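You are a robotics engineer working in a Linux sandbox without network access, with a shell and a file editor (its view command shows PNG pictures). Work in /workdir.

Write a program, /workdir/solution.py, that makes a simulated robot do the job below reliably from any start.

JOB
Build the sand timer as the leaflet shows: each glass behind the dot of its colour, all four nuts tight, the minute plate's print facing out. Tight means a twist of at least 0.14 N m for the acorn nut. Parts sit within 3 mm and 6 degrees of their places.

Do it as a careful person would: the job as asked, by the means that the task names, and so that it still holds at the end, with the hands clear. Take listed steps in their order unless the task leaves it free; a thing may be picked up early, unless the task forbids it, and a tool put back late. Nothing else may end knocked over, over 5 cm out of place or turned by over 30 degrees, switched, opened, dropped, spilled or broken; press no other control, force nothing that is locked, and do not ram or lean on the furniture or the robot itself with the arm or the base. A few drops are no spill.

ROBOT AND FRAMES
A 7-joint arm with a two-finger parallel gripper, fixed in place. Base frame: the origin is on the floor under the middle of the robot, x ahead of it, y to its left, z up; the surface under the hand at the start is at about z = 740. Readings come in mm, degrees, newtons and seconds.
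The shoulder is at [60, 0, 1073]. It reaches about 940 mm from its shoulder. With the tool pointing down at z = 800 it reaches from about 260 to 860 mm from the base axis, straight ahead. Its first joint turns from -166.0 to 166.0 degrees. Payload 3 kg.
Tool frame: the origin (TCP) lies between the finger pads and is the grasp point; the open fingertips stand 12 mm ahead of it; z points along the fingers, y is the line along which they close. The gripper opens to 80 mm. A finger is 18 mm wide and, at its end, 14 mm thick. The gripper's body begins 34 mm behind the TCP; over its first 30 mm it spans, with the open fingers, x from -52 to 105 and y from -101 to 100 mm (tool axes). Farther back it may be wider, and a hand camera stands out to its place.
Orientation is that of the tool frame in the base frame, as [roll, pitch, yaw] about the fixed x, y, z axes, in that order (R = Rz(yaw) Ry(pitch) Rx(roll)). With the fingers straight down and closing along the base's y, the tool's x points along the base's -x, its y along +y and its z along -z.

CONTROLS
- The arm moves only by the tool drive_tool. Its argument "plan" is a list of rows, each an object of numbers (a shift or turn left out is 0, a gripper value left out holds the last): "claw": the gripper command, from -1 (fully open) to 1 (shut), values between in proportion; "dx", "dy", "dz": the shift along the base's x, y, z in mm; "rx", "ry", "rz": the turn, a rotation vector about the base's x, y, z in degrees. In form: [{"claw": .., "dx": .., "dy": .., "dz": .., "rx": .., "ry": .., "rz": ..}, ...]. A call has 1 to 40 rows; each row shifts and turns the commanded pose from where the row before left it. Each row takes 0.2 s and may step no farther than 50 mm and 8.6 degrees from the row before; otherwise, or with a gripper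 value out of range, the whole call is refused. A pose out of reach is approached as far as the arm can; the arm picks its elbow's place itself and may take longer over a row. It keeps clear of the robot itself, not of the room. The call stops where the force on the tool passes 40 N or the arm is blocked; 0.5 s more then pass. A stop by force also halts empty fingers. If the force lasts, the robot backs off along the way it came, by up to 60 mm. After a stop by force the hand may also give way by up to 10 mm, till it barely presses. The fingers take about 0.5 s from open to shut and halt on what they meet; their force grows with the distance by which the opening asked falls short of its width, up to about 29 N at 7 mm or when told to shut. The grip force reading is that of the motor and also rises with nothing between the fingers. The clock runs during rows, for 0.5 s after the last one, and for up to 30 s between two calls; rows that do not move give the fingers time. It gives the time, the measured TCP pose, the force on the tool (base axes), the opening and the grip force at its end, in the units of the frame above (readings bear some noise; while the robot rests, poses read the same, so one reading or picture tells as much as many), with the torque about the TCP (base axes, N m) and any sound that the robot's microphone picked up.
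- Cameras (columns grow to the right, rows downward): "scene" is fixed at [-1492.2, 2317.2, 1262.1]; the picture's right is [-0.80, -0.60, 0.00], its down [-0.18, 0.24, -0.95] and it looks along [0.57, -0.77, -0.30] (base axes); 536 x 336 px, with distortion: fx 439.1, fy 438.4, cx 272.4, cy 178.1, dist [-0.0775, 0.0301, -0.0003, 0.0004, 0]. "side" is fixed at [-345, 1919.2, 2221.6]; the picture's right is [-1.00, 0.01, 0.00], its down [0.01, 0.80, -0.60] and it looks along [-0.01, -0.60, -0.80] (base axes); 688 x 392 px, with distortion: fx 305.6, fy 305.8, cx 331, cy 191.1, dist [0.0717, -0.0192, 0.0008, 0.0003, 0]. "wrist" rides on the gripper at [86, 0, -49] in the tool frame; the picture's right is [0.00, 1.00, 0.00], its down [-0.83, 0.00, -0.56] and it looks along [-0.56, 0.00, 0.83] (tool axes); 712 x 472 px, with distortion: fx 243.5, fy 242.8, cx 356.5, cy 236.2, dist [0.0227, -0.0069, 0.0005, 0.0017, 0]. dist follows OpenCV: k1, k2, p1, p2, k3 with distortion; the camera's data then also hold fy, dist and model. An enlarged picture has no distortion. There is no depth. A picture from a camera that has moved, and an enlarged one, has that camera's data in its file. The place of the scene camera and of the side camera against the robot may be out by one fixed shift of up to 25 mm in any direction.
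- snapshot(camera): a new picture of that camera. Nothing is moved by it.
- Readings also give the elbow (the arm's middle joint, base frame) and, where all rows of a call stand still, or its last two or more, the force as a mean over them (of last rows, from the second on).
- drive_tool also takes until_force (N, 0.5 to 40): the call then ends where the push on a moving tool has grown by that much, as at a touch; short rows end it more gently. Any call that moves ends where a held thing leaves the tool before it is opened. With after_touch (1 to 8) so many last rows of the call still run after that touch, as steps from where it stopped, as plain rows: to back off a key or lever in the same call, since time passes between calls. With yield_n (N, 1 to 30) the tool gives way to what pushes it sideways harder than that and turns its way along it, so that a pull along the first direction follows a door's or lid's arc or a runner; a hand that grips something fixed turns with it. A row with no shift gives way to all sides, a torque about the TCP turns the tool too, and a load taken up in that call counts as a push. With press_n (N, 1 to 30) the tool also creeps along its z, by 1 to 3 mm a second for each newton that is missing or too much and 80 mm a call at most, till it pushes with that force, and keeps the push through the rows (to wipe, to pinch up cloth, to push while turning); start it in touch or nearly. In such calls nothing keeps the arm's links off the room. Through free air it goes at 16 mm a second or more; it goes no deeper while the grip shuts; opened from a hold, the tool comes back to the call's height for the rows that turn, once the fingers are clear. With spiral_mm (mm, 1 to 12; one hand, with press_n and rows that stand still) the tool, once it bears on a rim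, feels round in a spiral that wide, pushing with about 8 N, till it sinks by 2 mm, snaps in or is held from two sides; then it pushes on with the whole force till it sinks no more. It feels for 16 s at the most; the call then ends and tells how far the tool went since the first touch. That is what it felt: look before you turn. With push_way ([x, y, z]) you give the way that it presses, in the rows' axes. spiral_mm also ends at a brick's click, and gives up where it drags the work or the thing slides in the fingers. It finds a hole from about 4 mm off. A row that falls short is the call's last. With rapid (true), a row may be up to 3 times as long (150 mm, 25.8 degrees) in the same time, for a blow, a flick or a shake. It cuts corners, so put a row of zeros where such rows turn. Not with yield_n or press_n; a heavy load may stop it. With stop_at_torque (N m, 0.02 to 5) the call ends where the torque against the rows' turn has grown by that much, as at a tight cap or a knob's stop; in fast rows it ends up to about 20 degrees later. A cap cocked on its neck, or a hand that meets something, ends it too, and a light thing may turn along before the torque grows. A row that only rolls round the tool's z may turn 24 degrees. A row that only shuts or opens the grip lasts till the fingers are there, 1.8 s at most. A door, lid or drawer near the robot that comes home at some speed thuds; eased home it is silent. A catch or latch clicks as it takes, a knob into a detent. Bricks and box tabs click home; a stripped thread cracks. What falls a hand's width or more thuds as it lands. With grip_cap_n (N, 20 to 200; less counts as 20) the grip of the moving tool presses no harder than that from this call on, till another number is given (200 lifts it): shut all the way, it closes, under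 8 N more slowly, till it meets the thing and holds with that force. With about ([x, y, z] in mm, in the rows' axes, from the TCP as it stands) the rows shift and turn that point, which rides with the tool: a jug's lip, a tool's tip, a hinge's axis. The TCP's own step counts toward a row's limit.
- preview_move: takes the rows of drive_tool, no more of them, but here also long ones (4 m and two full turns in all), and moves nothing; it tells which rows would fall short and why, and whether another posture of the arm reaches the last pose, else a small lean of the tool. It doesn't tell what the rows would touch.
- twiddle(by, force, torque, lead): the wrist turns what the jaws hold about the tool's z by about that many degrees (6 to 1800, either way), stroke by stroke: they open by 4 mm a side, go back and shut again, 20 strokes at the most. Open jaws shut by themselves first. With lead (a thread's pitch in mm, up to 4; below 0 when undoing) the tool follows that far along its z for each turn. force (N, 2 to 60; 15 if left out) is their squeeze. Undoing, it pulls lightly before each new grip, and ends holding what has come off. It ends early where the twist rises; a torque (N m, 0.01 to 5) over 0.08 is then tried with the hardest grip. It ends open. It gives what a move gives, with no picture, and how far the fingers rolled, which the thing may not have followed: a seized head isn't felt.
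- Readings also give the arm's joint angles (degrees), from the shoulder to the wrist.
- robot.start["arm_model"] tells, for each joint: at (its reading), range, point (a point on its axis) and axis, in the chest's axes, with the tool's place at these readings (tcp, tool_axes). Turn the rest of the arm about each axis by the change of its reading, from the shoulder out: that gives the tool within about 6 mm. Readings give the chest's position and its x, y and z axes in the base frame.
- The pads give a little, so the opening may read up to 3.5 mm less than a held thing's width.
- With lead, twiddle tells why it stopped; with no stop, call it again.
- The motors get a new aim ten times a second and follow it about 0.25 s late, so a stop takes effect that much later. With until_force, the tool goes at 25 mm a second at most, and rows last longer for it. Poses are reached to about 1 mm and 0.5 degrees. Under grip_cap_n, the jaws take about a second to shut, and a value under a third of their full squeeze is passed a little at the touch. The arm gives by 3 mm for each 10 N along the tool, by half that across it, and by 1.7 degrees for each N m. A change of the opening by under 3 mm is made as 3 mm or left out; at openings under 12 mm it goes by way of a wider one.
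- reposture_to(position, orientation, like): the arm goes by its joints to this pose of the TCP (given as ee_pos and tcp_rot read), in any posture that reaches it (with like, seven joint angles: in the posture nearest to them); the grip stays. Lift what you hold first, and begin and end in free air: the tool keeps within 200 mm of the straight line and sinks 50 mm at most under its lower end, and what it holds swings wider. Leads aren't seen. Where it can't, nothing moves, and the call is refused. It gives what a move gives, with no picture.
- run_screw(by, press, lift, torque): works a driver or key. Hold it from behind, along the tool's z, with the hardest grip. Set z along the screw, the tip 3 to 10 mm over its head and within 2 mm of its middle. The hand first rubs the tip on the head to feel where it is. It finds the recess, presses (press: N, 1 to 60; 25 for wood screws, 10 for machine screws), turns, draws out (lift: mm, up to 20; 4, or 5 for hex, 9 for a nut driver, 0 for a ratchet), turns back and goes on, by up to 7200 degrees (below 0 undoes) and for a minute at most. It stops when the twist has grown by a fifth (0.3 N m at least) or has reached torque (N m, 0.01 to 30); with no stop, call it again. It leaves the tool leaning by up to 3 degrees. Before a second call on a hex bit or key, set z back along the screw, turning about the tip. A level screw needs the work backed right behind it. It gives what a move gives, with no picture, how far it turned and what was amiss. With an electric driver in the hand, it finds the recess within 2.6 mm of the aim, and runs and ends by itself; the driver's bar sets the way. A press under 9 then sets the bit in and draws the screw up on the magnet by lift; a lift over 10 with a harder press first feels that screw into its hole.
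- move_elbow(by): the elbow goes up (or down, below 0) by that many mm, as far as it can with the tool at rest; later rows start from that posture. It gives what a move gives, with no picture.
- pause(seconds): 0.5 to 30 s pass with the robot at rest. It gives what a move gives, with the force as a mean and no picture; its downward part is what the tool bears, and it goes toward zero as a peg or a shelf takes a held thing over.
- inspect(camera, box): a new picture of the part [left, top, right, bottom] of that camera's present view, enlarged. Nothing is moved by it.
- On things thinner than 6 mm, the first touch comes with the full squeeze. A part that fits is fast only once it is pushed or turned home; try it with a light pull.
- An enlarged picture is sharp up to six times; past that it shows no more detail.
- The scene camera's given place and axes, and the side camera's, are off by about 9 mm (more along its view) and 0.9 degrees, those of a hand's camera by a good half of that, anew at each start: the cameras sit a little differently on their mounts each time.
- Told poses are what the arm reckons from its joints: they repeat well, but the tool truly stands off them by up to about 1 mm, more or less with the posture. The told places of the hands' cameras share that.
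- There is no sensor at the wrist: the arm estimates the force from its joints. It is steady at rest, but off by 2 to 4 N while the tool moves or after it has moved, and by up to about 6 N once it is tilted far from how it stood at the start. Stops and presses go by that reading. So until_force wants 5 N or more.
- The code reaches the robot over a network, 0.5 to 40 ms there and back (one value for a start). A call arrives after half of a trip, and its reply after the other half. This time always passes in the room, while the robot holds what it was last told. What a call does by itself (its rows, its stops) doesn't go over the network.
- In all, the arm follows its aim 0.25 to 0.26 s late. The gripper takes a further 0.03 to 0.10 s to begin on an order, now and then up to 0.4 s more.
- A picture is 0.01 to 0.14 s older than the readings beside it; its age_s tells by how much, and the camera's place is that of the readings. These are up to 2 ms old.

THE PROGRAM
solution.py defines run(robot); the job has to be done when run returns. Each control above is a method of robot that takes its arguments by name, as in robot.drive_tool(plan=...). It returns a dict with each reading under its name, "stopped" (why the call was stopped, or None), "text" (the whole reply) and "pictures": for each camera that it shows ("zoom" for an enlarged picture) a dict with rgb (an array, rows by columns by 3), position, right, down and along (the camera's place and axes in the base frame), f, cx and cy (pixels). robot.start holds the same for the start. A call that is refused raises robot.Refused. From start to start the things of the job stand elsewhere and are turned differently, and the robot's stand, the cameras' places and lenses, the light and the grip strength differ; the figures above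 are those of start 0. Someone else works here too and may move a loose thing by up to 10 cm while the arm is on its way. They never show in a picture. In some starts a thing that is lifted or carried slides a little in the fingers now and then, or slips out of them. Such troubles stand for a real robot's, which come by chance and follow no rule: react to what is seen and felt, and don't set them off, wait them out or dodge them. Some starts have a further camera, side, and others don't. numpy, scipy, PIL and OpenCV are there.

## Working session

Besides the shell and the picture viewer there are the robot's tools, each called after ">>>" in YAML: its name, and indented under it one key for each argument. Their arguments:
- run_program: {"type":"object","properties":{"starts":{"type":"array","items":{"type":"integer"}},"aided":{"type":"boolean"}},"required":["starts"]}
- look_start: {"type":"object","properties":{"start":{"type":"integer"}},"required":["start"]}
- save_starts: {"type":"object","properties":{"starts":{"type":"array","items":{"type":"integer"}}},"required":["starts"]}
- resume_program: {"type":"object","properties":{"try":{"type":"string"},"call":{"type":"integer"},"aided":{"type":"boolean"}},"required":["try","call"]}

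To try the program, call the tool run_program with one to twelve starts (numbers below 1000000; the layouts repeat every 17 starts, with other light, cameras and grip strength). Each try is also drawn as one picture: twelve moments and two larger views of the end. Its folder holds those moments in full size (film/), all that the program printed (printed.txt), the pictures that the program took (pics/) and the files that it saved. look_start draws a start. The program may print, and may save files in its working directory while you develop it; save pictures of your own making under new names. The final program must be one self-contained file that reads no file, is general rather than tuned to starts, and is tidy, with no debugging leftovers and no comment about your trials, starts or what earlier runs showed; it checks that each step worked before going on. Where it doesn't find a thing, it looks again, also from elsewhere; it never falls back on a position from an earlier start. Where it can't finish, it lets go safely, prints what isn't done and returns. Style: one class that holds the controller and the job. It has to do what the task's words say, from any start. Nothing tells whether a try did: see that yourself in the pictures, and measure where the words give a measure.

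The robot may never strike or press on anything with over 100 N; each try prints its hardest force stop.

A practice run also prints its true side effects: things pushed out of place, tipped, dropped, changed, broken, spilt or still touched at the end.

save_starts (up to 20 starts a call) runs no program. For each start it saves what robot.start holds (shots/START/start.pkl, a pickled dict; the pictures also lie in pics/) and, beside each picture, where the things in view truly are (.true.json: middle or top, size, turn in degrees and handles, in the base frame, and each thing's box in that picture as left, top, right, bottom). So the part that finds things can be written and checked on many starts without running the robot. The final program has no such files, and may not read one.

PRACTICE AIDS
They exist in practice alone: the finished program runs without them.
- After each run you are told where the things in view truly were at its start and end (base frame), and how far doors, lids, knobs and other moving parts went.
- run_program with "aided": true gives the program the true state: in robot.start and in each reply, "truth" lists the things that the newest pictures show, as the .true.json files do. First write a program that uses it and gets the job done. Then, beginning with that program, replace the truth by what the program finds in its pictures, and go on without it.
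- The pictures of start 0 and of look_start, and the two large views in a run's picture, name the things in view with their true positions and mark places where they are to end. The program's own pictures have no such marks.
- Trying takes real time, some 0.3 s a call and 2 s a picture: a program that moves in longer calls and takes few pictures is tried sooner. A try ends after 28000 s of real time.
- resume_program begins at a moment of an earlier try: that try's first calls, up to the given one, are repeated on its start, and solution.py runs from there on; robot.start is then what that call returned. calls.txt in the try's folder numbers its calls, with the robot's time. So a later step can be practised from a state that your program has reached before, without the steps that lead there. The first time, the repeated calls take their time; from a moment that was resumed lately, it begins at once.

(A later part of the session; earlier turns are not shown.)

```bash
cd /workdir; cat src/h_plan.py
```

```text
# ---------------------------------------------------------------- planning

WIDTHS = {"seat": 30, "glass": 20, "cap": 27, "spindle": 18, "top": 50, "nut": 22, "plate": 3}
# How high over its foot the fingertips take a standing part, and how far from its foot they take a lying one.
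TIPS = {"seat": 11, "glass": 82, "cap": 7, "spindle": 82, "top": 1.5, "nut": 2, "plate": 20}
GRIP_POINTS = {"seat": 12, "glass": 88, "cap": 9, "spindle": 89, "nut": 9.5}
PAD = 3.3
CARRY_HEIGHT, GATE_HEIGHT, GATE_RADII = 50, 300.0, (400.0, 560.0)
YAWS = range(0, 360, 10)


def grid(xs, ys, z, spacing=6):
    return corners(*(np.linspace(*ends, 2 + int(np.ptp(ends) / spacing)) for ends in (xs, ys)), (z,))


def cloud(kind):
    """Points that cover a part's surface."""
    if kind == "plate":
        return np.vstack([grid((-65, 65), (-1.5, 1.5), z) for z in (0, 16, 32)])
    if kind == "top":
        return np.vstack([grid(*np.c_[solid.min(0), solid.max(0)][:2], 12) for solid in SOLIDS[kind]])
    levels = np.linspace(HEIGHTS[kind], 0, 2 + int(HEIGHTS[kind] / 8))
    return np.vstack([circle_edge(0, 0, level, max(2, *(r for r, z in PROFILES[kind] if z >= level - 2)), 6)[:, :3]
                      for level in levels])


CLOUDS = {kind: cloud(kind) for kind in WIDTHS}
DECK_CLOUD = grid((-105, 105), (-70, 46), DECK, 8)
BASE_CLOUD = np.vstack([DECK_CLOUD] + [circle_edge(x, y, z, 2.9)[::2, :3] for x, y in RODS for z in np.arange(ROD_TIP, DECK, -10)])
LEAFLET_CLOUD = apply(turn(x=90 - LEAFLET_LEAN), grid((-LEAFLET_WIDTH / 2, LEAFLET_WIDTH / 2), (0, LEAFLET_LENGTH + 6), 2, 12))
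PEG_CLOUD = corners((-3, 3), (-3, 3), (12, 22, 32, 42))
BOARD_CLOUD = np.vstack([grid((-125, 125), (-22, 127), -0.5)] + [grid((x - 4, x + 4), (36, 120), 10) for x in (-62, 62)])


def pointing(yaw, tilt=0.0):
    """The tool's turn with the camera's side toward a heading; a tilt above zero leans the hand away from that side."""
    return turn(z=yaw + 180) @ DOWN @ turn(y=tilt)


def pinch(tips, yaw, tilt):
    """The tool's pose with the pads' middle over the origin and the fingertips at a height."""
    reach = 8.9 * np.cos(np.radians(tilt)) + 9.2 * abs(np.sin(np.radians(tilt)))
    return shift(z=tips + reach) @ pointing(yaw, tilt) @ shift(z=-PAD)


def opening(kind):
    return WIDTHS[kind] + (20 if kind in ("top", "plate") else 14)


def grasps(part):
    """Groups of tool poses that take a part, the plainest first; within a group it sits alike in the fingers."""
    kind, pose, tips = part.kind, part.pose, TIPS[part.kind]
    if kind == "plate":
        return [[pose @ turn(z=end) @ shift(z=5) @ turn(x=side * roll) @ shift(x=-59) @ pinch(tips - 5, 0, tilt)]
                for roll in (0, 5, 9, 13) for tilt in (25, 15, 35) for end in (0, 180) for side in (-1, 1)[:2 if roll else 1]]
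    if kind == "top":
        return [[pose @ turn(z=end) @ shift(x=x) @ pinch(tips, 0, tilt) for end in (0, 180)]
                for x in (0, -15, 15, -28, 28) for tilt in (0, 15, -15, 30)]
    if is_upright(part):
        high = 16 if kind == "cap" else max(tips, 8)
        stances = [(tips, tilt) for tilt in (0, -10, 10, 20, -20, 30, 40, 50)] + [(high, 55)]
        return [[pose @ pinch(tips, yaw, tilt) for yaw in range(0, 360, 10 if tilt < 30 else 5)] for tips, tilt in stances]
    if pose[2, 2] < -0.9:
        head = pose @ shift(z=HEIGHTS[kind]) @ turn(x=180)
        return [[head @ pinch(max(1.5, HEIGHTS[kind] - 19), yaw, tilt) for yaw in YAWS] for tilt in (50, 0, 25)]
    point, floor = apply(pose, [0, 0, GRIP_POINTS[kind]]), foot_of(kind, pose)
    below, tips = shift(*point[:2], floor) @ turn(z=heading(pose[:3, 2])), max(1.3, point[2] - floor - 11)
    return [[below @ pinch(tips, yaw, tilt)] for yaw, tilt in ((180, 50), (0, -25), (180, 0), (0, 0), (180, 25))]


def snatches(part):
    """Pairs of grasps and an opening that take a fallen part just to move it: askew by its middle, or anywhere along it."""
    kind, floor = part.kind, foot_of(part.kind, part.pose)

    def groups(alongs, skews, tilts):
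        points = apply(part.pose, corners((0,), (0,), HEIGHTS[kind] / 2 + np.array(alongs)))
        tips = np.maximum(floor + 1.8, points[:, 2] - min(11, RADII[kind] - 1.8))
        return [[shift(*point[:2]) @ pinch(tip, heading(part.pose[:3, 2]) + side + skew, tilt)]
                for point, tip in zip(points, tips) for skew in skews for side in (0, 180) for tilt in tilts]

    if HEIGHTS[kind] < 50:
        return [(groups([0], (90, -90, 68, -68, 45, -45, 22, -22, 0), (0, 25, -25, 50)), 50)]
    return [(groups([0], (0, 22, -22, 45, -45), (0, 25, -25)), 80),
            (groups((0, 20, -20, 41, -41), [0], (0, 25, -25)), 2 * RADII[kind] + 12)]


def edge_pinches(plate):
    """Tool poses, each a group of its own, that take the plate across its width if it lies about flat."""
    flat = plate.pose @ shift(z=16) @ turn(x=np.copysign(90, -plate.pose[2, 1])) @ shift(z=-1.5)
    return [[flat @ shift(x=x) @ pinch(2, yaw, tilt)] for tilt in (0, 20, -20) for x in (0, -20, 20, -40, 40)
            for yaw in (0, 180) if flat[2, 2] > 0.9]


def sidestep(kind, pose, hold):
    """The shift by which the open hand gets clear to rise: none, unless a finger is under the plate."""
    return 20 * pose[:3, 2] * (kind == "plate" and pose[2, 2] < 0.8 and not by_edges(kind, hold))


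def width_of(kind, hold):
    return HEIGHTS[kind] if by_edges(kind, hold) else WIDTHS[kind]


def hold_of(part, tool):
    """A part's pose in the tool's frame once the pads have centred it and, as far as they can, squared it."""
    local = inverse(tool) @ part.pose
    if HEIGHTS[part.kind] < 50 and abs(local[1, 2]) > 0.3:
        return shift(y=-apply(local, [0, 0, HEIGHTS[part.kind] / 2])[1]) @ local
    along = ([0, 0, PAD] - local[:3, 3]) @ local[:3, 2]
    x, _, z = apply(local, [0, 0, along])
    reverse = part.kind == "plate" and local[1, 1] < 0
    return shift(x, 0, z) @ turn(y=heading(local[[2, 0], 2])) @ turn(z=180 * reverse) @ shift(z=-along)


def held_end(hold):
    """The end by which the plate is held: 1 or -1 along its x."""
    return np.sign(inverse(hold)[0, 3])


def wall_room(scene, points):
    """How far points lie inside the walls."""
    return np.min([points[..., :2] @ normal - offset for normal, offset in scene.walls], axis=0)


def room(scene, poses, solids):
    """For each tool pose, how far some convex solids that ride with the tool keep from the scene's points and walls."""
    vertices = np.vstack(solids)
    span = np.linalg.norm(vertices, axis=1).max() + 30
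    near = scene.points[((scene.points > poses[:, :3, 3].min(0) - span) & (scene.points < poses[:, :3, 3].max(0) + span)).all(1)]
    planes = [np.unique(ConvexHull(solid).equations.round(3), axis=0) for solid in solids]
    result = []
    for pose in poses:
        local = (near - pose[:3, 3]) @ pose[:3, :3]
        local = local[((local > vertices.min(0) - 30) & (local < vertices.max(0) + 30)).all(1)]
        gaps = [(local @ faces[:, :3].T + faces[:, 3]).max(1).min(initial=30) for faces in planes]
        result.append(min(*gaps, wall_room(scene, apply(pose, vertices)).min()))
    return np.array(result)


def lowest(scene, poses, solids):
    """For each tool pose, how far some solids that ride with the tool keep above the table."""
    return (poses[:, 2, :3] @ np.vstack(solids).T).min(1) + poses[:, 2, 3] - scene.table


def comfort(arm, scene, poses, gap):
    """How roomy and easy each tool pose is; minus infinity where it is blocked or out of reach."""
    poses = np.asarray(poses)
    joints, reached = postures(arm, poses)
    reached &= (np.abs(joints - arm.limits[:, None]) > 3.5 + scene.spare).all((0, 2)) & (lowest(scene, poses, fingers(gap)) > 0)
    merits = np.full(len(poses), -np.inf)
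    if reached.any():
        poses, joints = poses[reached], joints[reached]
        elbow, wrist = forward(arm, joints)[2][:, [3, 5]].transpose(1, 0, 2)
        links = [np.minimum(np.minimum(wall_room(scene, middle), middle[:, 2] - scene.table), scene.tree.query(middle)[0]) - 65
                 for middle in (wrist, wrist + 100 * unit(elbow - wrist))]
        body = np.min([room(scene, poses, BODY), lowest(scene, poses, BODY), *links], axis=0)
        tips = room(scene, poses, fingers(gap))
        strain = 0.3 * np.maximum(0, 55 - joints[:, 3]) + 0.01 * np.abs(joints[:, 6] - arm.limits[:, 6].mean())
        merit = 5 * np.log(np.clip(body, 1, 20) * np.clip(tips, 1, 10) / 200) - strain
        merits[reached] = np.where((body > 1 + scene.spare) & (tips > scene.spare), merit, -np.inf)
    return merits


def between(start, goal, spacing):
    step = difference(start, goal)
    return [nudge(start, step * share) for share in np.linspace(0, 1, 2 + int(np.linalg.norm(step[:3]) / spacing))]


def gate_of(arm, table, pose):
    """The pose, high up and near the robot, from which the arm may swing freely."""
    outward = pose[:2, 3] - arm.points[0, :2]
    place = arm.points[0, :2] + unit(outward) * np.clip(np.linalg.norm(outward), *GATE_RADII)
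    hang = -(np.vstack(BODY) @ pose[2, :3]).min()
    return shift(*place - pose[:2, 3], table + GATE_HEIGHT + max(0, hang - 35) - pose[2, 3]) @ pose


def route(arm, scene, poses, gap, load, aside=(0, 0, 0)):
    """The best way from a gate to one of some tool poses, straight down at the end, with a load and room to step aside."""
    poses = np.reshape(poses, (-1, 4, 4))
    merits = comfort(arm, scene, poses, gap) if len(poses) else np.zeros(0)
    for index in np.argsort(-merits)[:min(8, np.isfinite(merits).sum())]:
        pose, gate = poses[index], gate_of(arm, scene.table, poses[index])
        foot = lowest(scene, pose[None], fingers(gap) + [load])[0]
        for lift in dict.fromkeys(max(45, height - foot) for height in (175, 140, 105, 70)):
            lifted = shift(z=lift) @ pose
            up, across = between(pose, lifted, 20), between(lifted, gate, 30)
            merit = comfort(arm, scene, [*up, *shift(*aside) @ up, *across], gap).min()
            if np.isfinite(merit) and room(scene, np.array(across), [load]).min() > 4.5 + scene.spare:
                return SimpleNamespace(pose=pose, lifted=lifted, gate=gate, merit=merit)
    return None


def low_path(arm, scene, joints, start, goal, gap, load):
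    """Tool poses that bring a load straight from one pose to another, as low as it safely can go; None if that is blocked."""
    change = postures(arm, [goal])[0][0] - joints
    shares = np.linspace(0, 1, 2 + int(max(np.linalg.norm((goal - start)[:2, 3]) / 25, np.abs(change).max() / 7)))[:, None]
    poses = forward(arm, joints + shares * change)[0]
    poses[:, :3, 3] = start[:3, 3] + shares * (goal - start)[:3, 3]
    poses[0], poses[-1] = start, goal
    feet, needs = lowest(scene, poses, fingers(gap) + [load]), np.full(len(poses), np.inf)
    unwalled = SimpleNamespace(points=scene.points, walls=[(np.zeros(2), -np.inf)])
    for height in range(CARRY_HEIGHT, 240, 15):
        rest = np.flatnonzero(np.isinf(needs))
        if len(rest):
            raised = np.array([shift(z=height - feet[i]) @ poses[i] for i in rest])
            clear = (room(unwalled, raised, BODY + fingers(gap) + [load]) > 12) & np.isfinite(comfort(arm, scene, raised, gap))
            needs[rest[clear]] = height
    if np.isinf(needs).any():
        return None
    needs = np.maximum(needs, np.maximum(np.r_[feet[0], needs[:-1]], np.r_[needs[1:], feet[-1]]))
    heights = np.minimum(np.maximum.accumulate(needs), np.maximum.accumulate(needs[::-1])[::-1])
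    path = [shift(z=rise) @ pose for rise, pose in zip(heights - feet, poses)]
    passed = np.array([pose for pair in zip(path, path[1:]) for pose in between(*pair, 12)])
    return path + [goal] if np.isfinite(comfort(arm, scene, passed, gap)).all() and room(scene, passed, [load]).min() > 4.5 else None


def load_of(kind, hold):
    """The corners of the box round a held part, in the tool's frame."""
    vertices = np.vstack(SOLIDS[kind])
    return apply(hold, corners(*np.c_[vertices.min(0), vertices.max(0)]))


def route_to(arm, scene, kind, hold, goals):
    """The best way to bring a held part to one of some poses."""
    return route(arm, scene, [goal @ inverse(hold) for goal in goals], width_of(kind, hold) + 10, load_of(kind, hold))


def transfer(arm, scene, part, groups, gap, goals):
    """The best way to one of some grasps of a part from which it can be brought to a pose that goals gives for its hold."""
    best = None
    for rank, group in enumerate(groups):
        cost, hold = 6 * rank / len(groups), hold_of(part, group[0])
        if best and best.merit > -4 - cost:
            break
        taking = route(arm, scene, group, gap, load_of(part.kind, hold), sidestep(part.kind, part.pose, hold))
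        putting = taking and route_to(arm, scene, part.kind, hold, goals(hold))
        if putting:
            taking.part, taking.gap, taking.merit = part, gap, taking.merit + putting.merit - cost
            best = taking if not best or taking.merit > best.merit else best
    return best


def free_spots(arm, scene, radius):
    """Places on the table, within easy reach and clear for some radius, that have the most room round them."""
    places = np.array([arm.points[0] * [1, 1, 0] + apply(turn(z=a), [r, 0, scene.table])
                       for r in range(380, 700, 30) for a in range(-120, 121, 4)])
    places = places[scene.area[tuple(np.round((places[:, :2] - MAP[:2, 2]) / CELL).astype(int).T[::-1])]]
    low, high = (KDTree(scene.points[scene.points[:, 2] > scene.table + z, :2]).query(places[:, :2])[0] for z in (0, 45))
    scores = np.minimum(low, radius + 50) + np.minimum(np.minimum(high, wall_room(scene, places)), 200) / 3
    found = []
    for index in np.argsort(-scores):
        if len(found) < 5 and low[index] > radius and all(np.linalg.norm(places[index] - other) > 90 for other in found):
            found.append(places[index])
    return found


def standing_rests(arm, scene, kind):
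    """Lists of poses in which to leave a part on the table: upright, and then leaning so that it stands up."""
    spots = free_spots(arm, scene, 115 if kind == "top" else 45)
    return [[resting(kind, spot, yaw, side) for spot in spots for yaw in range(0, 360, 30) for side in {-lean, lean}]
            for lean in ((0, 15, 28, 39) if kind in ("seat", "cap", "nut") else (0,))]


def lying_rests(arm, scene, kind):
    """Lists of poses in which to leave a part lying on the table, first those in which it is easy to stand up."""
    spots = free_spots(arm, scene, 45 + HEIGHTS[kind] / 4) if kind != "top" else []
    if not spots:
        return []
    poses = [resting(kind, spot, yaw, lean) for spot in spots for yaw in range(0, 360, 20) for lean in (-90, 90)]
    merits = comfort(arm, scene, [grasps(SimpleNamespace(kind=kind, pose=pose))[0][0] for pose in poses], opening(kind))
    return [[pose for pose, merit in zip(poses, merits) if merit > merits.max() - 3],
            [resting(kind, spot, yaw, lean) for spot in spots for yaw in range(0, 360, 30) for lean in (-105, 105)]]


def rests_on_top(arm, scene, base, side, grips):
    """Poses across the timer's top, with one side up, in which the plate can well be taken by one of some grips."""
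    poses = [base @ shift(x, y, TOP_SEAT + 13.5) @ turn(z=yaw + skew) @ turn(x=90 * side) @ shift(z=-16)
             for x in (-38, -28, 28, 38) for y in (-12, 12) for yaw in (90, 270) for skew in (0, -15, 15, -30, 30)]
    ways = [route(arm, scene, pose @ grips, opening("plate"), FINGER[0], sidestep("plate", pose, DOWN)) for pose in poses]
    merits = np.array([way.merit if way else -np.inf for way in ways])
    return [pose for pose, merit in zip(poses, merits) if merit > merits.max() - 2]


def dragging(arm, scene, plate):
    """The way to the end of a pull that draws the fallen plate into the open, and the press on it with which that begins."""
    foot = foot_of("plate", plate.pose)
    lying = shift(*middle_of(plate)[:2]) @ turn(z=heading(plate.pose[:3, 0]))
    shape = [corners((-62, 62), (-12, 12), (foot + 3, foot + 40))]
    least = min(3, room(scene, lying[None], shape)[0]) - 1
    pulls = [shift(*(lying @ turn(z=a))[:2, 0] * distance) for distance in (50, 80, 120, 160) for a in range(0, 360, 15)]
    pulls = [pull for pull in pulls if room(scene, np.array(between(lying, pull @ lying, 8)), shape).min() > least]
    merits = [comfort(arm, scene, [pull @ lying @ pinch(scene.table + 2, yaw, 0) for yaw in (0, 180)], 60).max()
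              - 0.03 * np.linalg.norm(pull[:3, 3]) for pull in pulls]
    ribs = [apply(plate.pose, [[x, 0, 0], [x, 0, 32]]) for x in (0, -25, 25, -52, 52)]
    groups = [np.array([shift(*rib.mean(0)[:2], rib[:, 2].max()) @ pinch(2, yaw, tilt)
                        for yaw in range(0, 360, 15) for tilt in (0, 20, -20, 40, -35, 55, 65)]) for rib in ribs]
    groups = [presses[np.isfinite(comfort(arm, scene, presses, 0))] for presses in groups]
    for index, presses in product(np.argsort(merits)[::-1][:min(12, np.isfinite(merits).sum())], groups):
        way = route(arm, scene, pulls[index] @ presses, 0, FINGER[0])
        if way:
            way.press = inverse(pulls[index]) @ way.pose
            lane = np.array(between(way.pose, way.press, 12))
            if np.isfinite(comfort(arm, scene, [*lane, *shift(z=8) @ lane], 0)).all():
                return way
    return None


def push_poses(end, x):
    """Tool poses on the base with the outside of a wide open finger in the slot's line, at x toward one end."""
    stances = (90, 20), (90, 30), (90, 14), (-90, -20), (-90, -14)
    return np.array([shift(end * (x + 54.2), SLOT_Y) @ pinch(37, yaw, tilt) for yaw, tilt in stances])


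def come_to_rest(kind, pose):
    """The pose in which a part settles, upright or lying, from where it is let go."""
    spot = [*apply(pose, [0, 0, HEIGHTS[kind] / 2])[:2], foot_of(kind, pose)]
    if kind == "plate":
        return pose
    if pose[2, 2] > 0.7:
        return resting(kind, spot, heading(pose[:3, 0]), 0)
    return resting(kind, spot, heading(pose[:3, 2]), 90)
```

```bash
cd /workdir; sed -n 1,400p src/i_job.py
```

```text
# ---------------------------------------------------------------- the job

TABLE = 740.0
NUT_TORQUE, NUT_PITCH, NUT_START = 0.2, 1.0, 5.3
# The leaflet's steps: the kind of part, its colour, its foot's place on the base, and how far it slides in.
STEPS = ([("seat", "wood", (x, 0, 14), 8) for x in POCKETS]
         + [("glass", None, (x, 0, 19.5), 14.5) for x in POCKETS]
         + [("cap", "steel", (x, 0, 102.5), 12) for x in POCKETS]
         + [("spindle", "wood", (x, y, DECK), ROD_TIP - DECK) for x, y in RODS]
         + [("top", "walnut", (0, 0, TOP_SEAT), ROD_TIP - TOP_SEAT)]
         + [("nut", "yellow", (x, y, TOP_SEAT + 11.7), 1.5) for x, y in RODS]
         + [("plate", "ivory", (0, SLOT_Y, DECK - SLOT_DEPTH), SLOT_DEPTH + 1)])
# The path of the plate's leading corner: how far beside the slot, and how high over the deck.
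WEAVE = (4, 1.5), (4, -1), (-4, -2), (4, -3), (-3, -4), (2, -5), (-2, -6), (1.5, -6.8), (-1.5, -7.5), (0, -8)
TRIAL_OFFSETS = (0, 0), (0, 0), (1.2, 0), (-1.2, 0), (0, 1.2), (0, -1.2), (1, 1), (-1, -1), (1, -1), (-1, 1)
TILES = [(x, y, x + 360, y + 240) for x in (0, 352) for y in (0, 232)]


def camera_pose(picture):
    pose = shift(*picture["position"])
    pose[:3, :3] = Rotation.from_matrix(np.c_[picture["right"], picture["down"], picture["along"]]).as_matrix()
    return pose


def rows_between(start, goal, step):
    change = difference(start, goal)
    count = int(np.ceil(max(np.linalg.norm(change[:3]) / step, np.linalg.norm(change[3:]) / 8, 1e-6)))
    return [dict(zip(("dx", "dy", "dz", "rx", "ry", "rz"), (change / count).tolist()))] * count


class TimerBuilder:
    """Controls the arm and its camera, keeps track of the table, and works through the leaflet.

    A step that goes wrong raises RuntimeError; the hand then backs out and the job goes on from what is known.
    """

    def __init__(self, robot):
        self.robot, self.arm = robot, read_arm(robot.start)
        self.read(robot.start)
        self.aim, self.exit_height = self.tool, None
        picture = robot.start["pictures"]["wrist"]
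        self.focal, self.centre = picture["f"], np.array([picture["cx"], picture["cy"]])
        self.size, self.tint = np.array(picture["rgb"].shape[1::-1]), table_tint(picture["rgb"])
        self.mount, self.correction = inverse(self.tool) @ camera_pose(picture), np.eye(4)
        self.table, self.bearing = TABLE, None
        self.base = self.leaflet = self.board = self.walls = self.area = self.fixtures = self.held = self.last_plate = None
        self.surveyed, self.loose, self.pegs = False, [], []
        self.steps = [SimpleNamespace(kind=kind, colour=colour, pose=shift(*place), entry=entry,
                                      placed=False, tight=False, done=False) for kind, colour, place, entry in STEPS]

    # -------- moving

    def read(self, reading):
        self.reading, self.gap = reading, reading["finger_gap"]
        self.tool = shift(*reading["ee_pos"])
        self.tool[:3, :3] = Rotation.from_euler("xyz", reading["tcp_rot"], degrees=True).as_matrix()

    def command(self, control, goal, **arguments):
        """Runs a control that is to end at a goal, and tells whether it got there."""
        self.read(control(**arguments))
        self.aim = self.tool if self.reading["stopped"] or goal is None else goal
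        if self.held and self.held.kind == "plate":
            self.last_plate = self.tool @ self.held.hold
        if self.held and self.gap < 1:
            kind, self.held, self.surveyed = self.held.kind, None, False
            raise RuntimeError(f"the {kind} has slipped out of the fingers")
        return not self.reading["stopped"]

    def drive(self, rows, goal, **options):
        for first in range(0, len(rows), 40):
            if not self.command(self.robot.drive_tool, goal, plan=rows[first:first + 40], **options):
                return False
        return True

    def move(self, *goals, step=45, gap=None):
        """Goes through free air to each goal in turn, in straight lines."""
        rows = [] if gap is None else [{"claw": 1 - gap / 40}]
        for start, goal in zip((self.aim,) + goals, goals):
            rows += rows_between(start, goal, step) + [{"dx": 0}]
        if not self.drive(rows, goals[-1]):
            raise RuntimeError(f"a move was stopped: {self.reading['stopped']}")

    def feel(self, goal, step=1.5, force=6):
        """Goes toward a goal till the tool touches something, and tells whether it did."""
        return not self.drive(rows_between(self.aim, goal, step), goal, until_force=force)

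    def grip(self, gap):
        self.drive([{"claw": 1 - gap / 40}], self.aim)

    def fly(self, goal, splits=2):
        """Swings the arm from one high pose to another."""
        joints = postures(self.arm, [goal])[0][0]
        turns = Rotation.from_matrix(goal[:3, :3]).as_euler("xyz", degrees=True)
        try:
            if not self.command(self.robot.reposture_to, goal, position=goal[:3, 3].tolist(),
                                orientation=turns.tolist(), like=joints.tolist()):
                raise RuntimeError(f"a swing was stopped: {self.reading['stopped']}")
        except self.robot.Refused:
            if not splits:
                raise
            halfway = forward(self.arm, (joints[None] + self.reading["joint angles"]) / 2)[0][0]
            self.fly(gate_of(self.arm, self.table, halfway), splits - 1)
            self.fly(goal, splits - 1)

    def enter(self, way, gap=None):
        """Goes by a way's gate to the pose straight over its end."""
        self.leave()
        self.fly(way.gate)
        self.exit_height = way.lifted[2, 3]
        self.move(way.lifted, gap=gap)

    def carry(self, way, goal):
        """Brings the held part to a pose over a way's end: low and straight, or by the gates where that is blocked."""
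        path = None
        if self.exit_height is not None:
            path = low_path(self.arm, self.scene(), np.array(self.reading["joint angles"]), self.aim, goal,
                            self.gap, load_of(self.held.kind, self.held.hold))
        if path:
            self.move(path[0])
            self.exit_height = max(self.exit_height, way.lifted[2, 3])
            if not self.drive([row for pair in zip(path, path[1:]) for row in rows_between(*pair, 40)], goal):
                raise RuntimeError(f"a move was stopped: {self.reading['stopped']}")
            self.exit_height = way.lifted[2, 3]
        else:
            self.enter(way)
            self.move(goal)

    def leave(self):
        """Backs straight up out of the work, and on to its gate."""
        if self.exit_height is not None:
            lifted = shift(z=max(0, self.exit_height - self.aim[2, 3])) @ self.aim
            self.move(lifted, gate_of(self.arm, self.table, lifted))
            self.exit_height = None

    # -------- looking

    def view(self, boxes):
        pictures = [self.robot.inspect(camera="wrist", box=[int(v) for v in box])["pictures"]["zoom"] for box in boxes]
        rgb, focal, centre = stitch(pictures)
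        view = SimpleNamespace(rgb=np.nan_to_num(rgb).round().astype(np.uint8), hidden=np.isnan(rgb[..., 0]), focal=focal,
                               centre=centre, pose=camera_pose(pictures[0]) @ self.correction, table=self.tint)
        hide_hand(view, self.tool, self.gap, 6 if self.base is None else 1)
        return view

    def look(self, points, margin):
        """An enlarged view of some points and what lies within a margin of them."""
        camera = SimpleNamespace(pose=self.tool @ self.mount @ self.correction, focal=self.focal, centre=self.centre)
        pixels = np.clip(project(camera, points[:, None] + margin * np.r_[np.eye(3), -np.eye(3)])[0].reshape(-1, 2), 0, self.size)
        half = np.clip((np.ptp(pixels, axis=0) / self.size).max(), 1 / 6, 1) * self.size / 2
        middle = np.clip((pixels.min(0) + pixels.max(0)) / 2, half, self.size - half)
        return self.view([(*middle - half, *middle + half)])

    def hide_held(self, view):
        if self.held:
            hide(view, [apply(self.tool @ self.held.hold, solid) for solid in SOLIDS[self.held.kind]])
        return view

    def tour(self, stations, look):
        """What look gives at each of some high tool poses that is in reach."""
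        self.leave()
        views = []
        for station, reached in zip(stations, postures(self.arm, stations)[1]):
            if reached:
                self.fly(station)
                self.move(station)
                views.append(look())
        return views

    def panorama(self, near, far):
        """Views of the table from stations at some angles to its middle, near the robot and far from it."""
        stations = ([turn(z=self.bearing + a) @ shift(420, 0, self.table + 310) @ pointing(180) for a in near]
                    + [turn(z=self.bearing + a) @ shift(660, 0, self.table + 260) @ pointing(0, 30) for a in far])
        return self.tour(stations, lambda: self.view(TILES))

    def face_table(self):
        """Finds the heading in which the table lies."""
        views = [self.view([(0, 0, *self.size)])]
        for _ in range(2):
            places = cell_points(np.argwhere(seen_through(views, self.table))[:, ::-1])
            places = places[np.linalg.norm(places, axis=1) < 560]
            self.bearing = heading(unit(places).mean(0) if len(places) else self.tool[:2, 3])
            views += self.panorama([0], [])

    def calibrate_on_base(self, views):
        """Finds the base, and by it how the camera truly sits on the hand; the views are set right to suit."""
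        base, colours = find_base(views, self.table)
        if base is None:
            raise RuntimeError("the base was not found")
        stations = [shift(*base[:2, 3], self.table + z) @ pointing(heading(base[:3, 3]) + yaw, tilt) @ shift(x=back)
                    for yaw, tilt, z, back in ((0, 25, 260, 0), (75, 10, 200, 20), (180, 0, 250, 70), (250, 15, 210, 10))]
        close = self.tour(stations, lambda: self.look(apply(base, DECK_CLOUD), 8))
        correction, base, misfit = calibrate(close + crop(views, base[:3, 3] + [0, 0, 50], 135, 6), base)
        if misfit > 2:
            raise RuntimeError("the views of the base do not agree")
        self.correction, self.base, self.table = correction, base, base[2, 3]
        for view in views:
            view.pose = view.pose @ correction
        for step, colour in zip([step for step in self.steps if step.kind == "glass"], colours):
            step.colour = colour

    def survey(self):
        """Looks over the whole table for the parts still wanted, and again from elsewhere if some are missing."""
        self.grip(0)
        if self.bearing is None:
            self.face_table()
        play = np.random.uniform(-6, 6) if self.area is not None else 0
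        views = self.panorama(np.array([-30, 0, 30]) + play, np.array([27, 0, -24]) + play)
        if self.base is None:
            self.calibrate_on_base(views)
        else:
            self.find_base_again(views)
        if not self.take_stock(views):
            self.take_stock(views + self.panorama([-15, 15], [40, 13, -12]), again=True)
        self.surveyed = True

    def take_stock(self, views, again=False):
        """Maps the table from some views, and tells whether all parts were found; a second search goes further."""
        bare = seen_through(views, self.table + 3)
        outline = find_table(bare)
        self.walls, self.area = find_walls(outline), morph(cells_within(outline), cv2.MORPH_ERODE, 15)
        leaflet = find_leaflet(views, self.table, self.area & ~bare)
        self.leaflet = self.leaflet if leaflet is None else leaflet
        if self.leaflet is not None:
            self.area &= ~cells_within(apply(self.leaflet, corners((-215, 215), (-3, 300), (0,))))
        area = self.area & ~cells_within(apply(self.base, BASE_CLOUD))
        plate = find_plate(views, self.table, self.area, self.last_plate) if not self.steps[-1].placed else None
        if plate:
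            self.last_plate, self.steps[-1].placed = plate.pose, is_in_slot(inverse(self.base) @ plate.pose)
        wanted = [(step.kind, step.colour) for step in self.steps if not step.placed]
        found = find_parts(views, self.table, area, [want for want in wanted if want[0] != "plate"])
        found += [plate] * bool(plate) + self.loose * again
        faces = self.faces(found)
        self.loose = pick_parts([part for part in found if not is_buried(part, faces)], wanted)
        if again:
            self.loose = pick_parts(self.loose + self.find_strays(views, faces, wanted), wanted)
        self.pegs += [apply(part.pose, PEG_CLOUD) for part in self.loose
                      if part.kind == "spindle" and is_upright(part) and part.pose[2, 3] > self.table + 4]
        if self.board is None and self.pegs:
            self.board = find_board(self.pegs, ~bare, self.table)
        self.fixtures = find_fixtures(area & ~bare, self.loose, self.board, self.table)
        return len(self.loose) == len(wanted) and self.leaflet is not None

    def faces(self, parts):
        """Points over each raised face on which a dropped part may come to lie: the base's, the top's and the board's."""
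        tops = [part.pose for part in parts if part.kind == "top"][:1]
        tops += [self.base @ step.pose for step in self.steps if step.placed and step.kind == "top"]
        boards = [] if self.board is None else [apply(self.board, corners((-125, 125), (-22, 127), (0,)))]
        return [apply(self.base, DECK_CLOUD)] + [apply(pose, CLOUDS["top"]) for pose in tops] + boards

    def find_strays(self, views, faces, wanted):
        """The turned parts still missing that lie on or against other things, other than those in their places."""
        floors = [(self.table, self.area)] + [(face[:, 2].mean(), cells_within(face)) for face in faces]
        there = [(part.kind, part.colour) for part in self.loose]
        strays = [part for kind, colour in set(wanted) if kind in PROFILES and there.count((kind, colour)) < wanted.count((kind, colour))
                  for floor, area in floors for part in locate_strays(views, floor, area, kind, colour)]
        placed = [SimpleNamespace(kind=step.kind, pose=self.base @ step.pose) for step in self.steps if step.placed]
        return [part for part in distinct(strays) if not any(part.kind == other.kind and coincide(part, other) for other in placed)]

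    def fit_base(self, views, guess, reach):
        """The base's pose within reach of a guess, and its match."""
        edges, guess = timer_edges([step for step in self.steps if step.placed]), shift(z=self.table - guess[2, 3]) @ guess
        guesses = [search(views, edges, guess @ turn(z=a), grid_shifts(reach, 1.5), 1.5) for a in (0, -2, 2, -4, 4)]
        pose = max(guesses, key=lambda entry: entry[1])[0]
        pose = refine(views, edges, pose, np.eye(6)[[0, 1, 2, 5]], (2, 1.5, 1, 0.6, 0.4, 0.4))
        return pose, match(views, edges, pose, 0.5)

    def find_base_again(self, views):
        for guess in (self.base, None):
            guess = find_base(views, self.table)[0] if guess is None else guess
            if guess is not None:
                pose, score = self.fit_base(crop(views, guess[:3, 3], 135), guess, 12)
                if score > 0.55:
                    self.base = pose
                    return
        raise RuntimeError("the base was not found again")

    def sight_base(self, reach):
        """Sets the base's pose right from where the hand is."""
        shapes = [DECK_CLOUD] + [apply(step.pose, CLOUDS["top"]) for step in self.steps if step.placed and step.kind == "top"]
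        view = self.hide_held(self.look(apply(self.base, np.vstack(shapes)), reach))
        pose, score = self.fit_base([view], self.base, reach)
        if score < 0.5:
            self.surveyed = False
            raise RuntimeError("the base is not where it was")
        self.base = pose

    def sight_rod(self, step):
        """Sets the base's place right by the end of the rod that a nut is to go on."""
        rod = self.base @ shift(*step.pose[:2, 3])
        views = [self.hide_held(self.look(apply(rod, [[0, 0, ROD_TIP]]), 12))]
        pose = refine(views, tip_edges, search(views, tip_edges, rod, grid_shifts(1.2, 0.2), 0.2)[0], LEVEL[:2], (0.3, 0.2))
        if match(views, tip_edges, pose, 0.2) > 0.6:
            self.base = pose @ inverse(rod) @ self.base

    def sight(self, part, reach):
        """Sets a loose part's pose right from where the hand is, and tells whether it is turned as was thought."""
        found = relocate(self.look(apply(part.pose, CLOUDS[part.kind]), reach + 8), part, reach, self.table)
        if found.score < 0.5:
            self.surveyed = False
            raise RuntimeError(f"the {part.kind} is not where it was")
        turned = np.linalg.norm(difference(part.pose, found.pose)[3:])
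        part.pose = found.pose
        return turned < 15

    def sight_held(self):
        """Sets right how the held part sits in the fingers."""
        part = self.held
        view = self.look(apply(self.tool @ part.hold, CLOUDS[part.kind]), 10)
        part.hold = inverse(self.tool) @ locate_held(view, part.kind, self.tool, part.hold)

    def sight_edge(self):
        """How far the held plate's free end is seen to be turned aside in the fingers."""
        pose = self.tool @ self.held.hold @ shift(-20 * held_end(self.held.hold), 0, HEIGHTS["plate"])
        return bright_strip(self.look(pose[None, :3, 3], 12), pose)

    def sight_fitted(self, step):
        """How far a part is seen to sit from its place on the base, from where the hand is; None if it isn't there."""
        place = self.base @ step.pose
        shifts = grid_shifts(4, 1, np.eye(3)) + [0, 0, 3] if step.kind == "nut" else np.zeros((1, 3))
        return locate_fitted(self.look(apply(place, CLOUDS[step.kind]), 10), step.kind, place, shifts)

    def sight_plate(self):
        """Looks at the timer's front, to see how the plate sits in its slot."""
        scene = self.scene()
        stations = ([self.base @ shift(0, SLOT_Y - ahead, 175) @ pointing(yaw) for yaw in range(-150, -29, 30)] for ahead in (60, 25, -10))
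        way = next(filter(None, (route(self.arm, scene, poses, 80, FINGER[0]) for poses in stations)), None)
        if not way:
            raise RuntimeError("the timer's front can't be looked at")
        self.enter(way, 80)
        self.sight_base(12)
        return locate_in_slot(self.look(apply(self.base, corners((-125, 125), (SLOT_Y,), (DECK, 60))), 5), self.base)

    # -------- planning

    def scene(self, without=(), timer=True):
        """What the hand has to keep clear of; a plan for a part that is yet to be taken keeps some room to spare."""
        clouds = [self.fixtures, *self.pegs] + [apply(part.pose, CLOUDS[part.kind]) for part in self.loose
                                                if all(part is not other for other in without)]
        if self.leaflet is not None:
            clouds.append(apply(self.leaflet, LEAFLET_CLOUD))
        if timer:
            clouds.append(apply(self.base, BASE_CLOUD))
            clouds += [apply(self.base @ step.pose, CLOUDS[step.kind]) for step in self.steps[:-1] if step.placed]
        points = np.vstack(clouds)
        return SimpleNamespace(points=points, tree=KDTree(points), walls=self.walls, table=self.table, area=self.area,
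                               spare=0.0 if self.held or self.steps[-1].placed else 1.5)

    def due(self):
        """The steps that the leaflet allows next."""
        left = [step for step in self.steps if not step.done]
        return [step for step in left if step.kind == left[0].kind]

    def steps_for(self, part):
        return [step for step in self.due() if (step.kind, step.colour) == (part.kind, part.colour)]

    def goals(self, part, hold):
        """The poses on the base to which a part may be brought next, given how it is held."""
        steps = self.steps_for(part)
        if part.kind == "plate":
            end = held_end(hold)
            poses = [plate_in_slot(end, out) for out in (36, 44, 50) if steps and hold[2, 2] < -0.5 and self.push_way(end, out)]
            return [self.base @ pose @ turn(y=-0.7 * end) for pose in poses]
        if hold[2, 2] > -0.85:
            return []
        if part.kind == "nut":
            squared = (np.abs(apply(hold, [[0, 0, 0], [0, 0, 28]]) - [[0, 0, 14], [0, 0, -14]]) < [2, 2, 3.5]).all()
            return [self.base @ shift(z=NUT_START) @ step.pose @ turn(z=a) for step in steps for a in YAWS if squared]
        return [self.base @ step.pose @ turn(z=a) for step in steps for a in ((0, 180) if part.kind == "top" else YAWS)]

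    def push_way(self, end, out):
        """The way to where a finger can push the plate all the way home from so far out."""
        scene = self.scene(self.wanted())
        stages = [self.base @ push_poses(end, x) for x in np.linspace(SLOT_END - 3, SLOT_END + out + 8, 2 + out // 12)]
        merits = comfort(self.arm, scene, np.concatenate(stages), 80).reshape(len(stages), -1).min(0)
        way = route(self.arm, scene, stages[-1][merits > merits.max() - 4], 80, FINGER[0])
        if way:
            way.end = end
        return way

    def plate_rests(self, plate, pose, scene):
        """Poses on the timer's top for the plate, which lies in some pose, from which it can go on to its slot."""
        grips = [grip for grip, in grasps(SimpleNamespace(kind="plate", pose=np.eye(4)))[:6]
                 if route_to(self.arm, scene, "plate", inverse(grip), self.goals(plate, inverse(grip)))]
        return rests_on_top(self.arm, scene, self.base, np.sign(pose[2, 1]), grips) if grips else []

    def plan_fitting(self, part, without=()):
        return transfer(self.arm, self.scene([part, *without]), part, grasps(part), opening(part.kind),
                        lambda hold: self.goals(part, hold))

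    def plan_moving(self, part, without=()):
        """A way to take a part so that it can be left upright on a free spot, or at least where it is easier to take anew."""
        scene, gap = self.scene([part, *without]), opening(part.kind)
        if part.kind == "plate":
            pinches = edge_pinches(part)
            rests = self.plate_rests(part, part.pose, scene) if pinches else []
            return transfer(self.arm, scene, part, pinches, HEIGHTS["plate"] + 16, lambda hold: rests)
        options = [(grasps(part), gap, poses) for poses in standing_rests(self.arm, scene, part.kind)]
        if not is_upright(part):
```

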